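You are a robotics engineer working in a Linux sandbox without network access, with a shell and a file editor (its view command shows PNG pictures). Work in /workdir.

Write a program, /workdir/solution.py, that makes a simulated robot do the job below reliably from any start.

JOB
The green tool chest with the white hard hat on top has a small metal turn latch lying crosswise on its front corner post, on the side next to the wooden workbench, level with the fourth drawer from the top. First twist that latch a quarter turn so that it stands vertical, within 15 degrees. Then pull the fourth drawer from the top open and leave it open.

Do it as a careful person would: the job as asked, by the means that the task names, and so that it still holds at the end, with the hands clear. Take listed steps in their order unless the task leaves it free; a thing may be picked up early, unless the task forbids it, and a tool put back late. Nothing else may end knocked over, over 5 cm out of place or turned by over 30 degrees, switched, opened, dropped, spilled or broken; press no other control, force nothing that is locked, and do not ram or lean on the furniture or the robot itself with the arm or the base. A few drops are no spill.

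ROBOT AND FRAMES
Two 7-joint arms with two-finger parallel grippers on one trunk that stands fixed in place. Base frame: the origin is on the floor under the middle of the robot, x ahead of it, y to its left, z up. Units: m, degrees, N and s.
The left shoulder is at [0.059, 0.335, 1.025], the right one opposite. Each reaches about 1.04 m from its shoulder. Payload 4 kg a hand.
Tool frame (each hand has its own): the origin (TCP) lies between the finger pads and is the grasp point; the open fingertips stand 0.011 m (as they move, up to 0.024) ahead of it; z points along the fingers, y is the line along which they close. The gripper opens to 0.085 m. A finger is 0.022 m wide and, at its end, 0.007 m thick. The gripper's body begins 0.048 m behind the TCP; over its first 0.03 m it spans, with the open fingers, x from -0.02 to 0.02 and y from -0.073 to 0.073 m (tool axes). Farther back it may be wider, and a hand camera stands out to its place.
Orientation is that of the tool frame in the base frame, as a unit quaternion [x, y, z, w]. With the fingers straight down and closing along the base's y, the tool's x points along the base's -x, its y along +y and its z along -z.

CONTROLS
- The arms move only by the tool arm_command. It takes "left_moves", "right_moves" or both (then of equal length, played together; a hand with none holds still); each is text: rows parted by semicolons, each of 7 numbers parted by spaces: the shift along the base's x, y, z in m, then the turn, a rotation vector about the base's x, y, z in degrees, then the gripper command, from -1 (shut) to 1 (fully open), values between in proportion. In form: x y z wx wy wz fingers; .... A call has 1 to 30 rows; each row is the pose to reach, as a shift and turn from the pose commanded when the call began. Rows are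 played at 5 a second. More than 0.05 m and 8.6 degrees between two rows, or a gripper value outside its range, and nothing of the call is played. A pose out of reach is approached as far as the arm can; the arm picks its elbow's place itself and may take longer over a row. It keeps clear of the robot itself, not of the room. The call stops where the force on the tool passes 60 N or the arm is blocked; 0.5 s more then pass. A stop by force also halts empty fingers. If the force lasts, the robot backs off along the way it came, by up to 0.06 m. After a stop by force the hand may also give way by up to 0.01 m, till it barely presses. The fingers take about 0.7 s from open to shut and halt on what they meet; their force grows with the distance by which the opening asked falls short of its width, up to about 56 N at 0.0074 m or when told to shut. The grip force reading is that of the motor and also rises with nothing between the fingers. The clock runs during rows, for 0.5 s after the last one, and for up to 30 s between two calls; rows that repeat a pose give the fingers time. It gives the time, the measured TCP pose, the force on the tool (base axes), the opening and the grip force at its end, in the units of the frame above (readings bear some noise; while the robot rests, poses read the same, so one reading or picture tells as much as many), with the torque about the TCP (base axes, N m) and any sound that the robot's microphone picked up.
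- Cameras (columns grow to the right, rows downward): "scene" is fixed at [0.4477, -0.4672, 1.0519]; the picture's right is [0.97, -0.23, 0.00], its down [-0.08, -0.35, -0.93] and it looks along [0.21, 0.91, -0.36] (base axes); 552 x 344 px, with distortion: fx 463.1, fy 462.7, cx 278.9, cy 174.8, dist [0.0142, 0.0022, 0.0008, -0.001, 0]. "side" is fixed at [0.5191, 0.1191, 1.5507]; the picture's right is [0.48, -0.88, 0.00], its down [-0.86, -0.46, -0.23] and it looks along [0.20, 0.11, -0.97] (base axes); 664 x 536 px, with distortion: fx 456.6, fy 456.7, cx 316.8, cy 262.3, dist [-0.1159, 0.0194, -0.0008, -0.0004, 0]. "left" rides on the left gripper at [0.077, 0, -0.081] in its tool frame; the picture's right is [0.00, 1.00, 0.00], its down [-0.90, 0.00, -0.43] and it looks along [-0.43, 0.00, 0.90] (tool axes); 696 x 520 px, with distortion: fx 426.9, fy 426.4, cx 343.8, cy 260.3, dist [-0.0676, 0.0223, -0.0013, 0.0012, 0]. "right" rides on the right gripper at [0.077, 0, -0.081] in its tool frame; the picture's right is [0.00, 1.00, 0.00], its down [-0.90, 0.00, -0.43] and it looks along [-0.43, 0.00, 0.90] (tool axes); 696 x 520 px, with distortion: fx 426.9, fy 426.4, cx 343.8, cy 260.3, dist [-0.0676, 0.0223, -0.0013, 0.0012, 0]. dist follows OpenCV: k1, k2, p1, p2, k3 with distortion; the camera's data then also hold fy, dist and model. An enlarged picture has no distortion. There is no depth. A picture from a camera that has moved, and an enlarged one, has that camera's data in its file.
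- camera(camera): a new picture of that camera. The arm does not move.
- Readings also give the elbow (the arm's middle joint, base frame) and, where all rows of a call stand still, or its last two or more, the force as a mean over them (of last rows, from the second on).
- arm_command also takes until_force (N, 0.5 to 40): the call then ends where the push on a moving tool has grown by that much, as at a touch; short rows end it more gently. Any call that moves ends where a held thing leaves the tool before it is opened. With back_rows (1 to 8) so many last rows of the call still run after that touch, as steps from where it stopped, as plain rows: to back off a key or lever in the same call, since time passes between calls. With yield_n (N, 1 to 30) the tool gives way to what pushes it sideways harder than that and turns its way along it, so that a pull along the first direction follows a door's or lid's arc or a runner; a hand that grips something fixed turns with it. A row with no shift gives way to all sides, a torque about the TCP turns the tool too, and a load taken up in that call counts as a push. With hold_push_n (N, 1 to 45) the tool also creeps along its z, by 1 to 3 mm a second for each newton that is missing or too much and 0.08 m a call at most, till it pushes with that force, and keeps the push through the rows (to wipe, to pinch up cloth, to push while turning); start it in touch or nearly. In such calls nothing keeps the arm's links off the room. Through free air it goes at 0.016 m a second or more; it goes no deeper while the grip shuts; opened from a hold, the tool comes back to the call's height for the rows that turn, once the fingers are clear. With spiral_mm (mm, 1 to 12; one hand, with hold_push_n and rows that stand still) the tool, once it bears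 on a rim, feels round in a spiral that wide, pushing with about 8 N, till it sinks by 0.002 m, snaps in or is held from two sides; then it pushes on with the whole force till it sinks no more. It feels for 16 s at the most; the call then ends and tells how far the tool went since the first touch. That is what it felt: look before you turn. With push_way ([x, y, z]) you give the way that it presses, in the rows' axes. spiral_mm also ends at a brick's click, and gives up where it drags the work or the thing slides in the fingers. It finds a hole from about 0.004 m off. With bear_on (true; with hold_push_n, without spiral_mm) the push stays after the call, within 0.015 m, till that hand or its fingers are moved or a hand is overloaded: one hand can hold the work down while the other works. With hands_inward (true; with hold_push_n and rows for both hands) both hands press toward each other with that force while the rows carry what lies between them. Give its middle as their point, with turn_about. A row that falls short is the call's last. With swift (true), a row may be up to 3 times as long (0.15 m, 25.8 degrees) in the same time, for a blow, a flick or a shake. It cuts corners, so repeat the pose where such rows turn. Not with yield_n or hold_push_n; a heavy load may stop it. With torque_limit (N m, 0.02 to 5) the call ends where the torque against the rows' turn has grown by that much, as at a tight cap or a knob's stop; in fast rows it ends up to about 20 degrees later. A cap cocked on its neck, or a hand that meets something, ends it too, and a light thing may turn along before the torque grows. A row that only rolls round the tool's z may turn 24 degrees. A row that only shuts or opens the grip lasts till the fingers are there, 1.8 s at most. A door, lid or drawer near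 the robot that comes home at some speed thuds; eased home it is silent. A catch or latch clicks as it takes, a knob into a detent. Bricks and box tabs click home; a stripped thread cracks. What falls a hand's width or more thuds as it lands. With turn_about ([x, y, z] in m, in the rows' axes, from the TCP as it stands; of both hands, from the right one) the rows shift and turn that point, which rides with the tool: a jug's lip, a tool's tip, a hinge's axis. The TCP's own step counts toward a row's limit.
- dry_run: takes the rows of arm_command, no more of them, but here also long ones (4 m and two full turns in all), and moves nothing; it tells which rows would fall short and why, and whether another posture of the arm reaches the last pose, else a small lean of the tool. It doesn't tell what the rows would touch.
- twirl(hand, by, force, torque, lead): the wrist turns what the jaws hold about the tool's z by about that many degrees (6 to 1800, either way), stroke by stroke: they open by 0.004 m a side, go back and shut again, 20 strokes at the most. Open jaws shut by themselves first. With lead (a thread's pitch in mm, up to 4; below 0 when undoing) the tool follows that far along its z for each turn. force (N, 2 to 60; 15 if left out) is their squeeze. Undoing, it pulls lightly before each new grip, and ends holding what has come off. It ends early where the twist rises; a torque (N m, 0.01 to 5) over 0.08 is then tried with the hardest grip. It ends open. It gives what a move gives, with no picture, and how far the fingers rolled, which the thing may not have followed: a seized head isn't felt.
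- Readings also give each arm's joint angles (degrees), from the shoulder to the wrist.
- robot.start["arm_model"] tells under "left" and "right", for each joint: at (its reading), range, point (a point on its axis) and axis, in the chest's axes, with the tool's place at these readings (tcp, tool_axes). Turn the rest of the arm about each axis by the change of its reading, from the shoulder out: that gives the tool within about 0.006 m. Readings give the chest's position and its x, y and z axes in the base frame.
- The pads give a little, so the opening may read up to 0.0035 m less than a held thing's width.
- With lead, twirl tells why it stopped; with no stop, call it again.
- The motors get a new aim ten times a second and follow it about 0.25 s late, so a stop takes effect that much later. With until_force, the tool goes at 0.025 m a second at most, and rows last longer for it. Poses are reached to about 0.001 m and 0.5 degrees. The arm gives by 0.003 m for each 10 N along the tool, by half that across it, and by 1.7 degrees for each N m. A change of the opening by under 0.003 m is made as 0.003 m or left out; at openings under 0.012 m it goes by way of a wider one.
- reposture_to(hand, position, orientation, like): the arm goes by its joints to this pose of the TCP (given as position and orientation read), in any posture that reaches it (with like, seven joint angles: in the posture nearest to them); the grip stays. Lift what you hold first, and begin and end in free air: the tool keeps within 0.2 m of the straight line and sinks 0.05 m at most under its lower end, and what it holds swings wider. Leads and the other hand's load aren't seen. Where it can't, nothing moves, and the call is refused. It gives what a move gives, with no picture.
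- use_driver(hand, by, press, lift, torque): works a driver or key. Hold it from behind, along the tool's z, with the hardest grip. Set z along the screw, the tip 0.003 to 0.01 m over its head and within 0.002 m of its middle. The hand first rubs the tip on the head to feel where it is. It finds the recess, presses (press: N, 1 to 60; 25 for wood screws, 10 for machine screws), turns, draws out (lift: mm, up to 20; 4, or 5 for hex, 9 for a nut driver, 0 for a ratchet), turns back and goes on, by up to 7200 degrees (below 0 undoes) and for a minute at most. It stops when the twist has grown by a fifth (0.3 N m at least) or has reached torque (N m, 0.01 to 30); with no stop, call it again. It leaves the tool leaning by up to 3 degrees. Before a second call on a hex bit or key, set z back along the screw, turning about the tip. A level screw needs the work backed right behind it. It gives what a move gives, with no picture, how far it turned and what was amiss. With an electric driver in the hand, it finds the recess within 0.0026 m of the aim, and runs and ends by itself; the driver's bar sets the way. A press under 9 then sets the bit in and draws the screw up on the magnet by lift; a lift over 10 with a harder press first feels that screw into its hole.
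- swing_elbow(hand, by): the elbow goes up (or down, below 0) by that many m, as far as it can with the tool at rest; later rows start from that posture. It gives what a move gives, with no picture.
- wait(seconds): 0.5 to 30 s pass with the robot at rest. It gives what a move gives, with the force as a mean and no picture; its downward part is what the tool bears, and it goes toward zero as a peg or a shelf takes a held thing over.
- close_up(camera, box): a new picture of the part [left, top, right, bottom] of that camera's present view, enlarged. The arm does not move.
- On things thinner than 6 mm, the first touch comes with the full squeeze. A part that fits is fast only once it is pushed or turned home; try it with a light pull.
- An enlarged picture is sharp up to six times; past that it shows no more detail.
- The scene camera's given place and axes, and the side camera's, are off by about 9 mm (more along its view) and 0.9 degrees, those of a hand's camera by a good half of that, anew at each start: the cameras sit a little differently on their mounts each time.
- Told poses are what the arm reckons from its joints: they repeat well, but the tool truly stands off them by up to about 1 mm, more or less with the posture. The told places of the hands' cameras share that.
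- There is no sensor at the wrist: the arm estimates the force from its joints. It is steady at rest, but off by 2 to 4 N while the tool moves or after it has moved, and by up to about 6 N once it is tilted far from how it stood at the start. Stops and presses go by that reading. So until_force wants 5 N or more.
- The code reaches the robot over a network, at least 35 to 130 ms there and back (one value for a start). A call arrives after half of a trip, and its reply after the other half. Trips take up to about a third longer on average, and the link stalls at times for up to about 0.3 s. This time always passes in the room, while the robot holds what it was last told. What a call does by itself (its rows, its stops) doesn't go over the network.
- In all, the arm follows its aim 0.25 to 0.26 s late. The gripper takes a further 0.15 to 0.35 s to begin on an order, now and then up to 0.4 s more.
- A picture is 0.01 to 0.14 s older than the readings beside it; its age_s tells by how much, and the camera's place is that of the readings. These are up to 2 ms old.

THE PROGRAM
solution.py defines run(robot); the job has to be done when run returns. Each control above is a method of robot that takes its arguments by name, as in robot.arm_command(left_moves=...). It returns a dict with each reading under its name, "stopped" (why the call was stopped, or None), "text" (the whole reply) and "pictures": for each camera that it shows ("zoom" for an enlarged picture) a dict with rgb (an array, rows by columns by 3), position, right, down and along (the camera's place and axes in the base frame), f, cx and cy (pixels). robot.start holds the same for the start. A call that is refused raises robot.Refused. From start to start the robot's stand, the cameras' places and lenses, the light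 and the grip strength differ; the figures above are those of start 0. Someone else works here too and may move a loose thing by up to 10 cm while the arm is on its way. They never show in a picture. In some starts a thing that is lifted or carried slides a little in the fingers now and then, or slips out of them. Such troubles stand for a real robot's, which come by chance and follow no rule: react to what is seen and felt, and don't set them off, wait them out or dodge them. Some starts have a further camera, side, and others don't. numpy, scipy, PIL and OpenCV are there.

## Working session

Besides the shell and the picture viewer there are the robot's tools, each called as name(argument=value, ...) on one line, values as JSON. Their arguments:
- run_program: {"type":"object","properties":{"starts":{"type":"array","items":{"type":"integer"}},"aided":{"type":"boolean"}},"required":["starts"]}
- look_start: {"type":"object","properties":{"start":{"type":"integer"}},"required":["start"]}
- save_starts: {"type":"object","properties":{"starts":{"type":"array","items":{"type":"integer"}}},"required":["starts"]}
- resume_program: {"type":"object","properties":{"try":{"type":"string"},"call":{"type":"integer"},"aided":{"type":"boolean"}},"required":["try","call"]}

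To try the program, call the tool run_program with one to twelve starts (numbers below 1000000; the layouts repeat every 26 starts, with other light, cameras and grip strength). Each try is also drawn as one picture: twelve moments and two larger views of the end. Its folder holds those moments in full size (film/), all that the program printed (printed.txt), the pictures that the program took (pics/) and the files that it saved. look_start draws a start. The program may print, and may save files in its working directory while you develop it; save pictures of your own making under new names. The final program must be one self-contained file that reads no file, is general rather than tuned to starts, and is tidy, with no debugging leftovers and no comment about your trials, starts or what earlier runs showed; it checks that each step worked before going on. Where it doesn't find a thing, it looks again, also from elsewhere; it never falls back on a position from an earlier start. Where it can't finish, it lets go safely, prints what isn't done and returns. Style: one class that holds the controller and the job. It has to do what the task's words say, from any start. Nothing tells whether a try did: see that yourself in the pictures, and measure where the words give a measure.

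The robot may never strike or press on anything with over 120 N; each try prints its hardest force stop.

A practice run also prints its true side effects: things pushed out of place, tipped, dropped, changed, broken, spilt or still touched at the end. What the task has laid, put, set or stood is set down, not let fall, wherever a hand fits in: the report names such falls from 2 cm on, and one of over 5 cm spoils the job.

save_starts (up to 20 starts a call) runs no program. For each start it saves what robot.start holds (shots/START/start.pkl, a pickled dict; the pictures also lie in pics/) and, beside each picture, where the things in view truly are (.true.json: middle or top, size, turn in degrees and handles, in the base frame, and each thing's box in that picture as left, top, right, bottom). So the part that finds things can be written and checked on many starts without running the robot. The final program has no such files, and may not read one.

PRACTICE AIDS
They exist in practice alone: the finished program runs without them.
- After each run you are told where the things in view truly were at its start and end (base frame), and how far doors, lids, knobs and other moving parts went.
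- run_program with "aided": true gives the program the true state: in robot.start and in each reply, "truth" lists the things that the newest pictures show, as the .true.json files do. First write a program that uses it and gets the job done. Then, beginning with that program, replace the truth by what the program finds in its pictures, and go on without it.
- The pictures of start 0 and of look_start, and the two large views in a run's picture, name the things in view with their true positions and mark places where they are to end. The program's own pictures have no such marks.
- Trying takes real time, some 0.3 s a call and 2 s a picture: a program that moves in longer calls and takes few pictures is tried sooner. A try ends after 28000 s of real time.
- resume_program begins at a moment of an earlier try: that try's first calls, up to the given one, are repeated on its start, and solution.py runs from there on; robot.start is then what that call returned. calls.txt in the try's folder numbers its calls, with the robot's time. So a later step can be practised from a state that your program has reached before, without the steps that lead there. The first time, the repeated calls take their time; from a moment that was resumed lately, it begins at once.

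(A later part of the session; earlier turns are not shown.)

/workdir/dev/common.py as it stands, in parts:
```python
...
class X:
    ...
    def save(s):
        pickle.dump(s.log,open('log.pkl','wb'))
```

run_program(starts=[831457,47213,592846,318779,764102,205931,983364,116587,449028,671395,358210,824673], aided=false)

```text
start 831457: the program ran to its end; ended at 92 s after 34 calls; force stops 0; side effects: none; picture: runs/024_start831457/film.png
truly, at the start (base frame, m): turn bolt of the tool chest middle [0.884, 0.495, 0.585], turned to 0.0 degrees (shut 0.0, open 90.0); fourth tool chest drawer middle [1.026, 0.18, 0.592], slid to 0.0 (shut 0.0, open 0.375); new nine-volt battery middle [0.52, 0.72, 0.888], turned -180.0 degrees; smoke alarm test button middle [0.622, 0.74, 0.92], slid to -0.0 (shut 0.0, open 0.003); smoke alarm middle [0.65, 0.74, 0.898], turned 0.0 degrees; old nine-volt battery middle [0.678, 0.74, 0.91], turned 0.0 degrees; laser measure middle [0.32, 0.761, 0.894], turned -90.0 degrees; laser measure button middle [0.32, 0.782, 0.912], slid to -0.0 (shut 0.0, open 0.003); moisture meter middle [0.85, 0.764, 0.893], turned -88.0 degrees; battery pack b middle [0.5, 0.92, 0.906], turned -180.0 degrees; moisture meter button middle [0.849, 0.794, 0.91], slid to -0.0 (shut 0.0, open 0.003)
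truly, at the end (base frame, m): turn bolt of the tool chest middle [0.884, 0.509, 0.571], turned to 90.0 degrees (shut 0.0, open 90.0); fourth tool chest drawer middle [0.669, 0.18, 0.592], slid to 0.3572 (shut 0.0, open 0.375); new nine-volt battery middle [0.52, 0.72, 0.888], turned -180.0 degrees; smoke alarm middle [0.65, 0.74, 0.898], turned 0.0 degrees; smoke alarm test button middle [0.622, 0.74, 0.92], slid to -0.0 (shut 0.0, open 0.003); old nine-volt battery middle [0.678, 0.74, 0.91], turned 0.0 degrees
truly, parts that move: turn bolt of the tool chest turns from 0 (shut) to 90 (open) degrees: 0 at the start, 0 to 90 on the way, 90 at the end; fourth tool chest drawer slides from 0 (shut) to 375 (open) mm: 0 at the start, 0 to 357.2 on the way, 357.2 at the end; smoke alarm test button slides from 0 (shut) to 3 (open) mm: -0 at the start, -0 to -0 on the way, -0 at the end; laser measure button slides from 0 (shut) to 3 (open) mm: -0 at the start, -0 to -0 on the way, -0 at the end; moisture meter button slides from 0 (shut) to 3 (open) mm: -0 at the start, -0 to -0 on the way, -0 at the end; top tool chest drawer slides from 0 (shut) to 375 (open) mm: 0 at the start, 0 to 0 on the way, 0 at the end; second tool chest drawer slides from 0 (shut) to 375 (open) mm: 0 at the start, 0 to 0 on the way, 0 at the end; third tool chest drawer slides from 0 (shut) to 375 (open) mm: 0 at the start, 0 to 0 on the way, 0 at the end
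Done: the latch is turned 90 degrees, the drawer is 0.36 m out.

start 47213: the program ran to its end; ended at 84 s after 34 calls; force stops 0; side effects: none; picture: runs/024_start47213/film.png
truly, at the start (base frame, m): turn bolt of the tool chest middle [0.693, -0.204, 0.585], turned to 0.0 degrees (shut 0.0, open 90.0); fourth tool chest drawer middle [0.57, -0.528, 0.592], slid to 0.0 (shut 0.0, open 0.375); second tool chest drawer middle [0.57, -0.528, 0.779], slid to 0.0 (shut 0.0, open 0.375); top tool chest drawer middle [0.57, -0.528, 0.872], slid to 0.0 (shut 0.0, open 0.375); third tool chest drawer middle [0.57, -0.528, 0.685], slid to 0.0 (shut 0.0, open 0.375); caulking gun middle [0.518, -0.698, 0.983], turned 143.0 degrees; hard hat middle [0.735, -0.495, 1.03], turned -155.0 degrees; caulking gun trigger middle [0.582, -0.718, 0.981], turned to -0.0 degrees (shut 0.0, open 22.0); fifth tool chest drawer middle [0.566, -0.523, 0.433], slid to 0.0 (shut 0.0, open 0.375)
truly, at the end (base frame, m): turn bolt of the tool chest middle [0.702, -0.195, 0.571], turned to 90.0 degrees (shut 0.0, open 90.0); fourth tool chest drawer middle [0.317, -0.275, 0.592], slid to 0.3579 (shut 0.0, open 0.375); top tool chest drawer middle [0.57, -0.528, 0.872], slid to 0.0 (shut 0.0, open 0.375); second tool chest drawer middle [0.57, -0.528, 0.779], slid to 0.0 (shut 0.0, open 0.375)
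truly, parts that move: turn bolt of the tool chest turns from 0 (shut) to 90 (open) degrees: 0 at the start, 0 to 90 on the way, 90 at the end; fourth tool chest drawer slides from 0 (shut) to 375 (open) mm: 0 at the start, 0 to 357.9 on the way, 357.9 at the end; second tool chest drawer slides from 0 (shut) to 375 (open) mm: 0 at the start, 0 to 0 on the way, 0 at the end; top tool chest drawer slides from 0 (shut) to 375 (open) mm: 0 at the start, 0 to 0 on the way, 0 at the end; third tool chest drawer slides from 0 (shut) to 375 (open) mm: 0 at the start, 0 to 0 on the way, 0 at the end; caulking gun trigger turns from 0 (shut) to 22 (open) degrees: -0 at the start, -0 to -0 on the way, -0 at the end; fifth tool chest drawer slides from 0 (shut) to 375 (open) mm: 0 at the start, 0 to 0 on the way, 0 at the end
Done: the latch is turned 90 degrees, the drawer is 0.36 m out.

start 592846: the program ran to its end; ended at 82 s after 34 calls; force stops 0; side effects: none; picture: runs/024_start592846/film.png
truly, at the start (base frame, m): turn bolt of the tool chest middle [0.693, -0.204, 0.585], turned to 0.0 degrees (shut 0.0, open 90.0); fourth tool chest drawer middle [0.57, -0.528, 0.592], slid to 0.0 (shut 0.0, open 0.375); top tool chest drawer middle [0.57, -0.528, 0.872], slid to 0.0 (shut 0.0, open 0.375); second tool chest drawer middle [0.57, -0.528, 0.779], slid to 0.0 (shut 0.0, open 0.375); third tool chest drawer middle [0.57, -0.528, 0.685], slid to 0.0 (shut 0.0, open 0.375); smoke alarm middle [0.7, 0.134, 0.898], turned -45.0 degrees; caulking gun middle [0.518, -0.698, 0.983], turned 143.0 degrees; moisture meter middle [0.858, 0.009, 0.893], turned -133.0 degrees; laser measure middle [0.481, 0.382, 0.894], turned -135.0 degrees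; hard hat middle [0.735, -0.495, 1.03], turned -155.0 degrees
truly, at the end (base frame, m): turn bolt of the tool chest middle [0.702, -0.195, 0.571], turned to 90.0 degrees (shut 0.0, open 90.0); fourth tool chest drawer middle [0.316, -0.274, 0.592], slid to 0.3589 (shut 0.0, open 0.375); top tool chest drawer middle [0.57, -0.528, 0.872], slid to 0.0 (shut 0.0, open 0.375); smoke alarm middle [0.7, 0.134, 0.898], turned -45.0 degrees; smoke alarm test button middle [0.68, 0.154, 0.92], slid to -0.0 (shut 0.0, open 0.003); old nine-volt battery middle [0.72, 0.115, 0.91], turned -45.0 degrees; second tool chest drawer middle [0.57, -0.528, 0.779], slid to 0.0 (shut 0.0, open 0.375); caulking gun middle [0.518, -0.698, 0.983], turned 143.0 degrees
truly, parts that move: turn bolt of the tool chest turns from 0 (shut) to 90 (open) degrees: 0 at the start, 0 to 90 on the way, 90 at the end; fourth tool chest drawer slides from 0 (shut) to 375 (open) mm: 0 at the start, 0 to 358.9 on the way, 358.9 at the end; top tool chest drawer slides from 0 (shut) to 375 (open) mm: 0 at the start, 0 to 0 on the way, 0 at the end; second tool chest drawer slides from 0 (shut) to 375 (open) mm: 0 at the start, 0 to 0 on the way, 0 at the end; third tool chest drawer slides from 0 (shut) to 375 (open) mm: 0 at the start, 0 to 0 on the way, 0 at the end; fifth tool chest drawer slides from 0 (shut) to 375 (open) mm: 0 at the start, 0 to 0 on the way, 0 at the end; smoke alarm test button slides from 0 (shut) to 3 (open) mm: -0 at the start, -0 to -0 on the way, -0 at the end
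Done: the latch is turned 90 degrees, the drawer is 0.36 m out.

start 318779: the program ran to its end; ended at 90 s after 34 calls; force stops 0; side effects: none; picture: runs/024_start318779/film.png
truly, at the start (base frame, m): turn bolt of the tool chest middle [0.884, 0.495, 0.585], turned to 0.0 degrees (shut 0.0, open 90.0); fourth tool chest drawer middle [1.026, 0.18, 0.592], slid to 0.0 (shut 0.0, open 0.375); new nine-volt battery middle [0.52, 0.72, 0.888], turned 180.0 degrees; smoke alarm test button middle [0.622, 0.74, 0.92], slid to -0.0 (shut 0.0, open 0.003); smoke alarm middle [0.65, 0.74, 0.898], turned 0.0 degrees; laser measure middle [0.32, 0.76, 0.894], turned -90.0 degrees; battery pack b middle [0.5, 0.92, 0.906], turned 180.0 degrees; moisture meter middle [0.851, 0.763, 0.893], turned -88.0 degrees
truly, at the end (base frame, m): turn bolt of the tool chest middle [0.884, 0.509, 0.571], turned to 90.0 degrees (shut 0.0, open 90.0); fourth tool chest drawer middle [0.668, 0.18, 0.592], slid to 0.3585 (shut 0.0, open 0.375); smoke alarm middle [0.65, 0.74, 0.898], turned 0.0 degrees; smoke alarm test button middle [0.622, 0.74, 0.92], slid to -0.0 (shut 0.0, open 0.003)
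truly, parts that move: turn bolt of the tool chest turns from 0 (shut) to 90 (open) degrees: 0 at the start, 0 to 90 on the way, 90 at the end; fourth tool chest drawer slides from 0 (shut) to 375 (open) mm: 0 at the start, 0 to 358.5 on the way, 358.5 at the end; smoke alarm test button slides from 0 (shut) to 3 (open) mm: -0 at the start, -0 to -0 on the way, -0 at the end; top tool chest drawer slides from 0 (shut) to 375 (open) mm: 0 at the start, 0 to 0 on the way, 0 at the end; second tool chest drawer slides from 0 (shut) to 375 (open) mm: 0 at the start, 0 to 0 on the way, 0 at the end; third tool chest drawer slides from 0 (shut) to 375 (open) mm: 0 at the start, 0 to 0 on the way, 0 at the end; fifth tool chest drawer slides from 0 (shut) to 375 (open) mm: 0 at the start, 0 to 0 on the way, 0 at the end
Done: the latch is turned 90 degrees, the drawer is 0.36 m out.

start 764102: the program ran to its end; ended at 83 s after 34 calls; force stops 0; side effects: none; picture: runs/024_start764102/film.png
truly, at the start (base frame, m): turn bolt of the tool chest middle [0.693, -0.204, 0.585], turned to 0.0 degrees (shut 0.0, open 90.0); fourth tool chest drawer middle [0.57, -0.528, 0.592], slid to 0.0 (shut 0.0, open 0.375); new nine-volt battery middle [0.594, 0.212, 0.888], turned 135.0 degrees; top tool chest drawer middle [0.57, -0.528, 0.872], slid to 0.0 (shut 0.0, open 0.375); second tool chest drawer middle [0.57, -0.528, 0.779], slid to 0.0 (shut 0.0, open 0.375); smoke alarm middle [0.7, 0.134, 0.898], turned -45.0 degrees; old nine-volt battery middle [0.72, 0.115, 0.91], turned -45.0 degrees; third tool chest drawer middle [0.57, -0.528, 0.685], slid to 0.0 (shut 0.0, open 0.375); caulking gun middle [0.518, -0.698, 0.983], turned 143.0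 degrees; laser measure middle [0.481, 0.382, 0.894], turned -135.0 degrees; moisture meter middle [0.858, 0.009, 0.893], turned -133.0 degrees; hard hat middle [0.735, -0.495, 1.03], turned -155.0 degrees
truly, at the end (base frame, m): turn bolt of the tool chest middle [0.702, -0.195, 0.571], turned to 90.0 degrees (shut 0.0, open 90.0); fourth tool chest drawer middle [0.317, -0.275, 0.592], slid to 0.3576 (shut 0.0, open 0.375); new nine-volt battery middle [0.594, 0.212, 0.888], turned 135.0 degrees; top tool chest drawer middle [0.57, -0.528, 0.872], slid to 0.0 (shut 0.0, open 0.375); smoke alarm middle [0.7, 0.134, 0.898], turned -45.0 degrees; smoke alarm test button middle [0.68, 0.154, 0.92], slid to -0.0 (shut 0.0, open 0.003); old nine-volt battery middle [0.72, 0.115, 0.91], turned -45.0 degrees; second tool chest drawer middle [0.57, -0.528, 0.779], slid to 0.0 (shut 0.0, open 0.375); caulking gun middle [0.518, -0.698, 0.983], turned 143.0 degrees
truly, parts that move: turn bolt of the tool chest turns from 0 (shut) to 90 (open) degrees: 0 at the start, 0 to 90 on the way, 90 at the end; fourth tool chest drawer slides from 0 (shut) to 375 (open) mm: 0 at the start, 0 to 357.6 on the way, 357.6 at the end; top tool chest drawer slides from 0 (shut) to 375 (open) mm: 0 at the start, 0 to 0 on the way, 0 at the end; second tool chest drawer slides from 0 (shut) to 375 (open) mm: 0 at the start, 0 to 0 on the way, 0 at the end; third tool chest drawer slides from 0 (shut) to 375 (open) mm: 0 at the start, 0 to 0 on the way, 0 at the end; fifth tool chest drawer slides from 0 (shut) to 375 (open) mm: 0 at the start, 0 to 0 on the way, 0 at the end; smoke alarm test button slides from 0 (shut) to 3 (open) mm: -0 at the start, -0 to -0 on the way, -0 at the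 end
Done: the latch is turned 90 degrees, the drawer is 0.36 m out.

start 205931: the program ran to its end; ended at 88 s after 34 calls; force stops 0; side effects: none; picture: runs/024_start205931/film.png
truly, at the start (base frame, m): turn bolt of the tool chest middle [0.884, 0.495, 0.585], turned to 0.0 degrees (shut 0.0, open 90.0); fourth tool chest drawer middle [1.026, 0.18, 0.592], slid to 0.0 (shut 0.0, open 0.375); new nine-volt battery middle [0.52, 0.72, 0.888], turned 180.0 degrees; smoke alarm test button middle [0.622, 0.74, 0.92], slid to -0.0 (shut 0.0, open 0.003); smoke alarm middle [0.65, 0.74, 0.898], turned 0.0 degrees; old nine-volt battery middle [0.678, 0.74, 0.91], turned 0.0 degrees; laser measure middle [0.32, 0.76, 0.894], turned -90.0 degrees; laser measure button middle [0.32, 0.782, 0.912], slid to -0.0 (shut 0.0, open 0.003); moisture meter middle [0.851, 0.763, 0.893], turned -88.0 degrees; battery pack b middle [0.5, 0.92, 0.906], turned 180.0 degrees; release key of battery pack b middle [0.442, 0.92, 0.916], turned to -0.0 degrees (shut 0.0, open 14.0)
truly, at the end (base frame, m): turn bolt of the tool chest middle [0.884, 0.509, 0.571], turned to 90.0 degrees (shut 0.0, open 90.0); fourth tool chest drawer middle [0.668, 0.18, 0.592], slid to 0.3581 (shut 0.0, open 0.375); new nine-volt battery middle [0.52, 0.72, 0.888], turned 180.0 degrees; smoke alarm middle [0.65, 0.74, 0.898], turned 0.0 degrees; smoke alarm test button middle [0.622, 0.74, 0.92], slid to -0.0 (shut 0.0, open 0.003); old nine-volt battery middle [0.678, 0.74, 0.91], turned 0.0 degrees
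truly, parts that move: turn bolt of the tool chest turns from 0 (shut) to 90 (open) degrees: 0 at the start, 0 to 90 on the way, 90 at the end; fourth tool chest drawer slides from 0 (shut) to 375 (open) mm: 0 at the start, 0 to 358.1 on the way, 358.1 at the end; smoke alarm test button slides from 0 (shut) to 3 (open) mm: -0 at the start, -0 to -0 on the way, -0 at the end; laser measure button slides from 0 (shut) to 3 (open) mm: -0 at the start, -0 to -0 on the way, -0 at the end; release key of battery pack b turns from 0 (shut) to 14 (open) degrees: -0 at the start, -0 to -0 on the way, -0 at the end; top tool chest drawer slides from 0 (shut) to 375 (open) mm: 0 at the start, 0 to 0 on the way, 0 at the end; second tool chest drawer slides from 0 (shut) to 375 (open) mm: 0 at the start, 0 to 0 on the way, 0 at the end; third tool chest drawer slides from 0 (shut) to 375 (open) mm: 0 at the start, 0 to 0 on the way, 0 at the end
Done: the latch is turned 90 degrees, the drawer is 0.36 m out.

start 983364: the program ran to its end; ended at 85 s after 34 calls; force stops 0; side effects: none; picture: runs/024_start983364/film.png
truly, at the start (base frame, m): turn bolt of the tool chest middle [0.693, -0.204, 0.585], turned to 0.0 degrees (shut 0.0, open 90.0); fourth tool chest drawer middle [0.57, -0.528, 0.592], slid to 0.0 (shut 0.0, open 0.375); new nine-volt battery middle [0.594, 0.212, 0.888], turned 135.0 degrees; second tool chest drawer middle [0.57, -0.528, 0.779], slid to 0.0 (shut 0.0, open 0.375); top tool chest drawer middle [0.57, -0.528, 0.872], slid to 0.0 (shut 0.0, open 0.375); smoke alarm test button middle [0.68, 0.154, 0.92], slid to -0.0 (shut 0.0, open 0.003); smoke alarm middle [0.7, 0.134, 0.898], turned -45.0 degrees; third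 tool chest drawer middle [0.57, -0.528, 0.685], slid to 0.0 (shut 0.0, open 0.375); old nine-volt battery middle [0.72, 0.115, 0.91], turned -45.0 degrees; laser measure middle [0.481, 0.382, 0.894], turned -135.0 degrees; laser measure button middle [0.496, 0.397, 0.912], slid to -0.0 (shut 0.0, open 0.003); caulking gun middle [0.518, -0.698, 0.983], turned 143.0 degrees; moisture meter middle [0.858, 0.009, 0.893], turned -133.0 degrees; caulking gun trigger middle [0.582, -0.718, 0.981], turned to -0.0 degrees (shut 0.0, open 22.0); moisture meter button middle [0.879, 0.032, 0.91], slid to -0.0 (shut 0.0, open 0.003); battery pack b middle [0.721, 0.368, 0.906], turned 135.0 degrees
truly, at the end (base frame, m): turn bolt of the tool chest middle [0.702, -0.195, 0.571], turned to 90.0 degrees (shut 0.0, open 90.0); fourth tool chest drawer middle [0.317, -0.275, 0.592], slid to 0.3579 (shut 0.0, open 0.375); new nine-volt battery middle [0.594, 0.212, 0.888], turned 135.0 degrees; top tool chest drawer middle [0.57, -0.528, 0.872], slid to 0.0 (shut 0.0, open 0.375); smoke alarm middle [0.7, 0.134, 0.898], turned -45.0 degrees; smoke alarm test button middle [0.68, 0.154, 0.92], slid to -0.0 (shut 0.0, open 0.003); old nine-volt battery middle [0.72, 0.115, 0.91], turned -45.0 degrees; second tool chest drawer middle [0.57, -0.528, 0.779], slid to 0.0 (shut 0.0, open 0.375); caulking gun middle [0.518, -0.698, 0.983], turned 143.0 degrees
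truly, parts that move: turn bolt of the tool chest turns from 0 (shut) to 90 (open) degrees: 0 at the start, 0 to 90 on the way, 90 at the end; fourth tool chest drawer slides from 0 (shut) to 375 (open) mm: 0 at the start, 0 to 357.9 on the way, 357.9 at the end; second tool chest drawer slides from 0 (shut) to 375 (open) mm: 0 at the start, 0 to 0 on the way, 0 at the end; top tool chest drawer slides from 0 (shut) to 375 (open) mm: 0 at the start, 0 to 0 on the way, 0 at the end; smoke alarm test button slides from 0 (shut) to 3 (open) mm: -0 at the start, -0 to -0 on the way, -0 at the end; third tool chest drawer slides from 0 (shut) to 375 (open) mm: 0 at the start, 0 to 0 on the way, 0 at the end; laser measure button slides from 0 (shut) to 3 (open) mm: -0 at the start, -0 to -0 on the way, -0 at the end; caulking gun trigger turns from 0 (shut) to 22 (open) degrees: -0 at the start, -0 to -0 on the way, -0 at the end
Done: the latch is turned 91 degrees, the drawer is 0.36 m out.

start 116587: the program ran to its end; ended at 93 s after 34 calls; force stops 0; side effects: none; picture: runs/024_start116587/film.png
truly, at the start (base frame, m): turn bolt of the tool chest middle [0.884, 0.495, 0.585], turned to 0.0 degrees (shut 0.0, open 90.0); fourth tool chest drawer middle [1.026, 0.18, 0.592], slid to 0.0 (shut 0.0, open 0.375); new nine-volt battery middle [0.52, 0.72, 0.888], turned 180.0 degrees; laser measure middle [0.32, 0.76, 0.894], turned -90.0 degrees; smoke alarm test button middle [0.622, 0.74, 0.92], slid to -0.0 (shut 0.0, open 0.003); smoke alarm middle [0.65, 0.74, 0.898], turned 0.0 degrees
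truly, at the end (base frame, m): turn bolt of the tool chest middle [0.884, 0.509, 0.571], turned to 90.0 degrees (shut 0.0, open 90.0); fourth tool chest drawer middle [0.667, 0.18, 0.592], slid to 0.3589 (shut 0.0, open 0.375); smoke alarm middle [0.65, 0.74, 0.898], turned 0.0 degrees; old nine-volt battery middle [0.678, 0.74, 0.91], turned 0.0 degrees
truly, parts that move: turn bolt of the tool chest turns from 0 (shut) to 90 (open) degrees: 0 at the start, 0 to 90 on the way, 90 at the end; fourth tool chest drawer slides from 0 (shut) to 375 (open) mm: 0 at the start, 0 to 358.9 on the way, 358.9 at the end; smoke alarm test button slides from 0 (shut) to 3 (open) mm: -0 at the start, -0 to -0 on the way, -0 at the end; top tool chest drawer slides from 0 (shut) to 375 (open) mm: 0 at the start, 0 to 0 on the way, 0 at the end; second tool chest drawer slides from 0 (shut) to 375 (open) mm: 0 at the start, 0 to 0 on the way, 0 at the end; third tool chest drawer slides from 0 (shut) to 375 (open) mm: 0 at the start, 0 to 0 on the way, 0 at the end; fifth tool chest drawer slides from 0 (shut) to 375 (open) mm: 0 at the start, 0 to 0 on the way, 0 at the end
Done: the latch is turned 90 degrees, the drawer is 0.36 m out.

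start 449028: the program ran to its end; ended at 85 s after 34 calls; force stops 0; side effects: none; picture: runs/024_start449028/film.png
truly, at the start (base frame, m): turn bolt of the tool chest middle [0.693, -0.204, 0.585], turned to 0.0 degrees (shut 0.0, open 90.0); fourth tool chest drawer middle [0.57, -0.528, 0.592], slid to 0.0 (shut 0.0, open 0.375); top tool chest drawer middle [0.57, -0.528, 0.872], slid to 0.0 (shut 0.0, open 0.375); second tool chest drawer middle [0.57, -0.528, 0.779], slid to 0.0 (shut 0.0, open 0.375); new nine-volt battery middle [0.594, 0.212, 0.888], turned 135.0 degrees; third tool chest drawer middle [0.57, -0.528, 0.685], slid to 0.0 (shut 0.0, open 0.375); laser measure middle [0.481, 0.382, 0.894], turned -135.0 degrees; hard hat middle [0.735, -0.495, 1.03], turned -155.0 degrees; laser measure button middle [0.496, 0.397, 0.912], slid to -0.0 (shut 0.0, open 0.003)
truly, at the end (base frame, m): turn bolt of the tool chest middle [0.702, -0.195, 0.571], turned to 90.0 degrees (shut 0.0, open 90.0); fourth tool chest drawer middle [0.317, -0.275, 0.592], slid to 0.3579 (shut 0.0, open 0.375); new nine-volt battery middle [0.594, 0.212, 0.888], turned 135.0 degrees; top tool chest drawer middle [0.57, -0.528, 0.872], slid to 0.0 (shut 0.0, open 0.375); second tool chest drawer middle [0.57, -0.528, 0.779], slid to 0.0 (shut 0.0, open 0.375)
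truly, parts that move: turn bolt of the tool chest turns from 0 (shut) to 90 (open) degrees: 0 at the start, 0 to 90 on the way, 90 at the end; fourth tool chest drawer slides from 0 (shut) to 375 (open) mm: 0 at the start, 0 to 357.9 on the way, 357.9 at the end; top tool chest drawer slides from 0 (shut) to 375 (open) mm: 0 at the start, 0 to 0 on the way, 0 at the end; second tool chest drawer slides from 0 (shut) to 375 (open) mm: 0 at the start, 0 to 0 on the way, 0 at the end; third tool chest drawer slides from 0 (shut) to 375 (open) mm: 0 at the start, 0 to 0 on the way, 0 at the end; laser measure button slides from 0 (shut) to 3 (open) mm: -0 at the start, -0 to -0 on the way, -0 at the end; fifth tool chest drawer slides from 0 (shut) to 375 (open) mm: 0 at the start, 0 to 0 on the way, 0 at the end
Done: the latch is turned 90 degrees, the drawer is 0.36 m out.

start 671395: the program ran to its end; ended at 83 s after 34 calls; force stops 0; side effects: none; picture: runs/024_start671395/film.png
truly, at the start (base frame, m): turn bolt of the tool chest middle [0.693, -0.204, 0.585], turned to 0.0 degrees (shut 0.0, open 90.0); fourth tool chest drawer middle [0.57, -0.528, 0.592], slid to 0.0 (shut 0.0, open 0.375); top tool chest drawer middle [0.57, -0.528, 0.872], slid to 0.0 (shut 0.0, open 0.375); second tool chest drawer middle [0.57, -0.528, 0.779], slid to 0.0 (shut 0.0, open 0.375); new nine-volt battery middle [0.594, 0.212, 0.888], turned 135.0 degrees; third tool chest drawer middle [0.57, -0.528, 0.685], slid to 0.0 (shut 0.0, open 0.375); smoke alarm middle [0.7, 0.134, 0.898], turned -45.0 degrees; smoke alarm test button middle [0.68, 0.154, 0.92], slid to -0.0 (shut 0.0, open 0.003); old nine-volt battery middle [0.72, 0.115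, 0.91], turned -45.0 degrees; caulking gun middle [0.518, -0.698, 0.983], turned 143.0 degrees; caulking gun trigger middle [0.582, -0.718, 0.981], turned to -0.0 degrees (shut 0.0, open 22.0); hard hat middle [0.735, -0.495, 1.03], turned -155.0 degrees; moisture meter middle [0.858, 0.009, 0.893], turned -133.0 degrees; moisture meter button middle [0.879, 0.032, 0.91], slid to -0.0 (shut 0.0, open 0.003); laser measure middle [0.481, 0.382, 0.894], turned -135.0 degrees; laser measure button middle [0.496, 0.397, 0.912], slid to -0.0 (shut 0.0, open 0.003)
truly, at the end (base frame, m): turn bolt of the tool chest middle [0.702, -0.195, 0.571], turned to 90.0 degrees (shut 0.0, open 90.0); fourth tool chest drawer middle [0.318, -0.276, 0.592], slid to 0.3562 (shut 0.0, open 0.375); new nine-volt battery middle [0.594, 0.212, 0.888], turned 135.0 degrees; top tool chest drawer middle [0.57, -0.528, 0.872], slid to 0.0 (shut 0.0, open 0.375); smoke alarm middle [0.7, 0.134, 0.898], turned -45.0 degrees; smoke alarm test button middle [0.68, 0.154, 0.92], slid to -0.0 (shut 0.0, open 0.003); old nine-volt battery middle [0.72, 0.115, 0.91], turned -45.0 degrees; second tool chest drawer middle [0.57, -0.528, 0.779], slid to 0.0 (shut 0.0, open 0.375)
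truly, parts that move: turn bolt of the tool chest turns from 0 (shut) to 90 (open) degrees: 0 at the start, 0 to 90 on the way, 90 at the end; fourth tool chest drawer slides from 0 (shut) to 375 (open) mm: 0 at the start, 0 to 356.2 on the way, 356.2 at the end; top tool chest drawer slides from 0 (shut) to 375 (open) mm: 0 at the start, 0 to 0 on the way, 0 at the end; second tool chest drawer slides from 0 (shut) to 375 (open) mm: 0 at the start, 0 to 0 on the way, 0 at the end; third tool chest drawer slides from 0 (shut) to 375 (open) mm: 0 at the start, 0 to 0 on the way, 0 at the end; smoke alarm test button slides from 0 (shut) to 3 (open) mm: -0 at the start, -0 to -0 on the way, -0 at the end; caulking gun trigger turns from 0 (shut) to 22 (open) degrees: -0 at the start, -0 to -0 on the way, -0 at the end; moisture meter button slides from 0 (shut) to 3 (open) mm: -0 at the start, -0 to -0 on the way, -0 at the end
Done: the latch is turned 90 degrees, the drawer is 0.36 m out.

start 358210: the program ran to its end; ended at 87 s after 34 calls; force stops 0; side effects: none; picture: runs/024_start358210/film.png
truly, at the start (base frame, m): turn bolt of the tool chest middle [0.693, -0.204, 0.585], turned to 0.0 degrees (shut 0.0, open 90.0); fourth tool chest drawer middle [0.57, -0.528, 0.592], slid to 0.0 (shut 0.0, open 0.375); second tool chest drawer middle [0.57, -0.528, 0.779], slid to 0.0 (shut 0.0, open 0.375); top tool chest drawer middle [0.57, -0.528, 0.872], slid to 0.0 (shut 0.0, open 0.375); third tool chest drawer middle [0.57, -0.528, 0.685], slid to 0.0 (shut 0.0, open 0.375); laser measure middle [0.481, 0.382, 0.894], turned -135.0 degrees; laser measure button middle [0.496, 0.397, 0.912], slid to -0.0 (shut 0.0, open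 0.003); moisture meter middle [0.858, 0.009, 0.893], turned -133.0 degrees; hard hat middle [0.735, -0.495, 1.03], turned -155.0 degrees; battery pack b middle [0.721, 0.368, 0.906], turned 135.0 degrees; fifth tool chest drawer middle [0.566, -0.523, 0.433], slid to 0.0 (shut 0.0, open 0.375)
truly, at the end (base frame, m): turn bolt of the tool chest middle [0.702, -0.195, 0.571], turned to 90.0 degrees (shut 0.0, open 90.0); fourth tool chest drawer middle [0.316, -0.274, 0.592], slid to 0.359 (shut 0.0, open 0.375); top tool chest drawer middle [0.57, -0.528, 0.872], slid to 0.0 (shut 0.0, open 0.375); second tool chest drawer middle [0.57, -0.528, 0.779], slid to 0.0 (shut 0.0, open 0.375)
truly, parts that move: turn bolt of the tool chest turns from 0 (shut) to 90 (open) degrees: 0 at the start, 0 to 90 on the way, 90 at the end; fourth tool chest drawer slides from 0 (shut) to 375 (open) mm: 0 at the start, 0 to 359 on the way, 359 at the end; second tool chest drawer slides from 0 (shut) to 375 (open) mm: 0 at the start, 0 to 0 on the way, 0 at the end; top tool chest drawer slides from 0 (shut) to 375 (open) mm: 0 at the start, 0 to 0 on the way, 0 at the end; third tool chest drawer slides from 0 (shut) to 375 (open) mm: 0 at the start, 0 to 0 on the way, 0 at the end; laser measure button slides from 0 (shut) to 3 (open) mm: -0 at the start, -0 to -0 on the way, -0 at the end; fifth tool chest drawer slides from 0 (shut) to 375 (open) mm: 0 at the start, 0 to 0 on the way, 0 at the end
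Done: the latch is turned 89 degrees, the drawer is 0.36 m out.

start 824673: the program ran to its end; ended at 82 s after 34 calls; force stops 0; side effects: none; picture: runs/024_start824673/film.png
truly, at the start (base frame, m): turn bolt of the tool chest middle [0.693, -0.134, 0.585], turned to 0.0 degrees (shut 0.0, open 90.0); fourth tool chest drawer middle [0.57, -0.457, 0.592], slid to 0.0 (shut 0.0, open 0.375); new nine-volt battery middle [0.594, 0.283, 0.888], turned 135.0 degrees; top tool chest drawer middle [0.57, -0.457, 0.872], slid to 0.0 (shut 0.0, open 0.375); smoke alarm middle [0.7, 0.205, 0.898], turned -45.0 degrees; second tool chest drawer middle [0.57, -0.457, 0.779], slid to 0.0 (shut 0.0, open 0.375); old nine-volt battery middle [0.72, 0.185, 0.91], turned -45.0 degrees; third tool chest drawer middle [0.57, -0.457, 0.685], slid to 0.0 (shut 0.0, open 0.375); caulking gun middle [0.518, -0.628, 0.983], turned 143.0 degrees; moisture meter middle [0.858, 0.08, 0.893], turned -133.0 degrees; hard hat middle [0.735, -0.424, 1.03], turned -155.0 degrees; caulking gun trigger middle [0.582, -0.648, 0.981], turned to -0.0 degrees (shut 0.0, open 22.0)
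truly, at the end (base frame, m): turn bolt of the tool chest middle [0.702, -0.124, 0.571], turned to 90.0 degrees (shut 0.0, open 90.0); fourth tool chest drawer middle [0.317, -0.204, 0.592], slid to 0.3583 (shut 0.0, open 0.375); new nine-volt battery middle [0.594, 0.283, 0.888], turned 135.0 degrees; smoke alarm middle [0.7, 0.205, 0.898], turned -45.0 degrees; top tool chest drawer middle [0.57, -0.457, 0.872], slid to 0.0 (shut 0.0, open 0.375); old nine-volt battery middle [0.72, 0.185, 0.91], turned -45.0 degrees; caulking gun middle [0.518, -0.628, 0.983], turned 143.0 degrees
truly, parts that move: turn bolt of the tool chest turns from 0 (shut) to 90 (open) degrees: 0 at the start, 0 to 90 on the way, 90 at the end; fourth tool chest drawer slides from 0 (shut) to 375 (open) mm: 0 at the start, 0 to 358.3 on the way, 358.3 at the end; top tool chest drawer slides from 0 (shut) to 375 (open) mm: 0 at the start, 0 to 0 on the way, 0 at the end; second tool chest drawer slides from 0 (shut) to 375 (open) mm: 0 at the start, 0 to 0 on the way, 0 at the end; third tool chest drawer slides from 0 (shut) to 375 (open) mm: 0 at the start, 0 to 0 on the way, 0 at the end; caulking gun trigger turns from 0 (shut) to 22 (open) degrees: -0 at the start, -0 to -0 on the way, -0 at the end; fifth tool chest drawer slides from 0 (shut) to 375 (open) mm: 0 at the start, 0 to 0 on the way, 0 at the end
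Done: the latch is turned 90 degrees, the drawer is 0.36 m out.
```

View /workdir/runs/024_start824673/film.png

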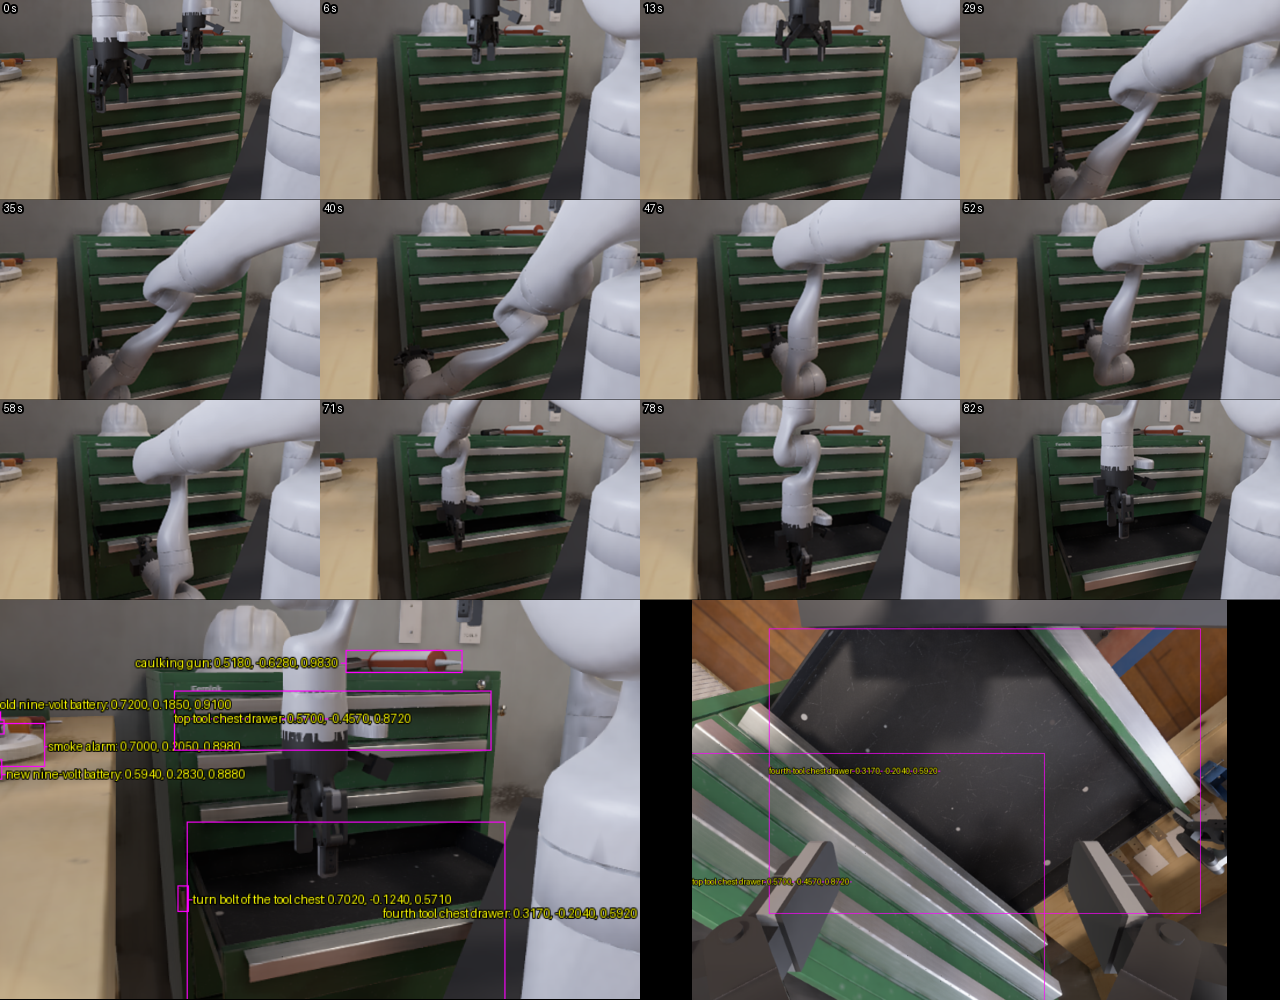

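```bash
cd /workdir && cmp solution.py runs/024_start824673/solution.py && echo same; python3 -c "
import glob
from PIL import Image
ds=sorted(glob.glob('runs/024_*'))
W,H=260,195
im=Image.new('RGB',(W*6,H*4))
for i,d in enumerate(ds):
    ps=sorted(p for p in glob.glob(d+'/pics/*_left.png'))
    for j,p in enumerate((ps[-3],ps[-1])):
        q=Image.open(p).convert('RGB'); q.thumbnail((W,H)); im.paste(q,((i%6)*W,((i//6)*2+j)*H))
im.save('dev/check_024.png')
"
```

```text
same
```

View /workdir/dev/check_024.png

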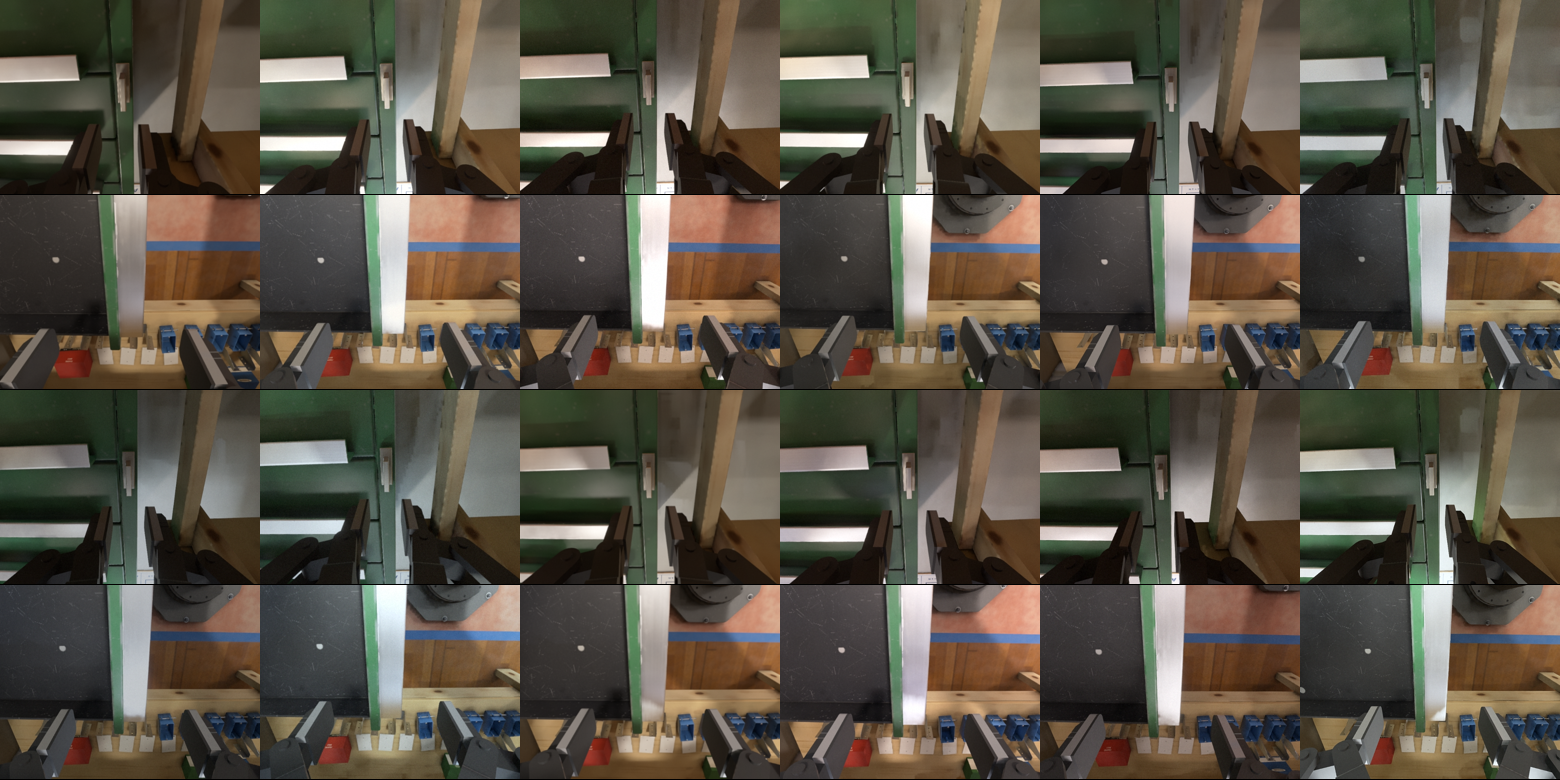

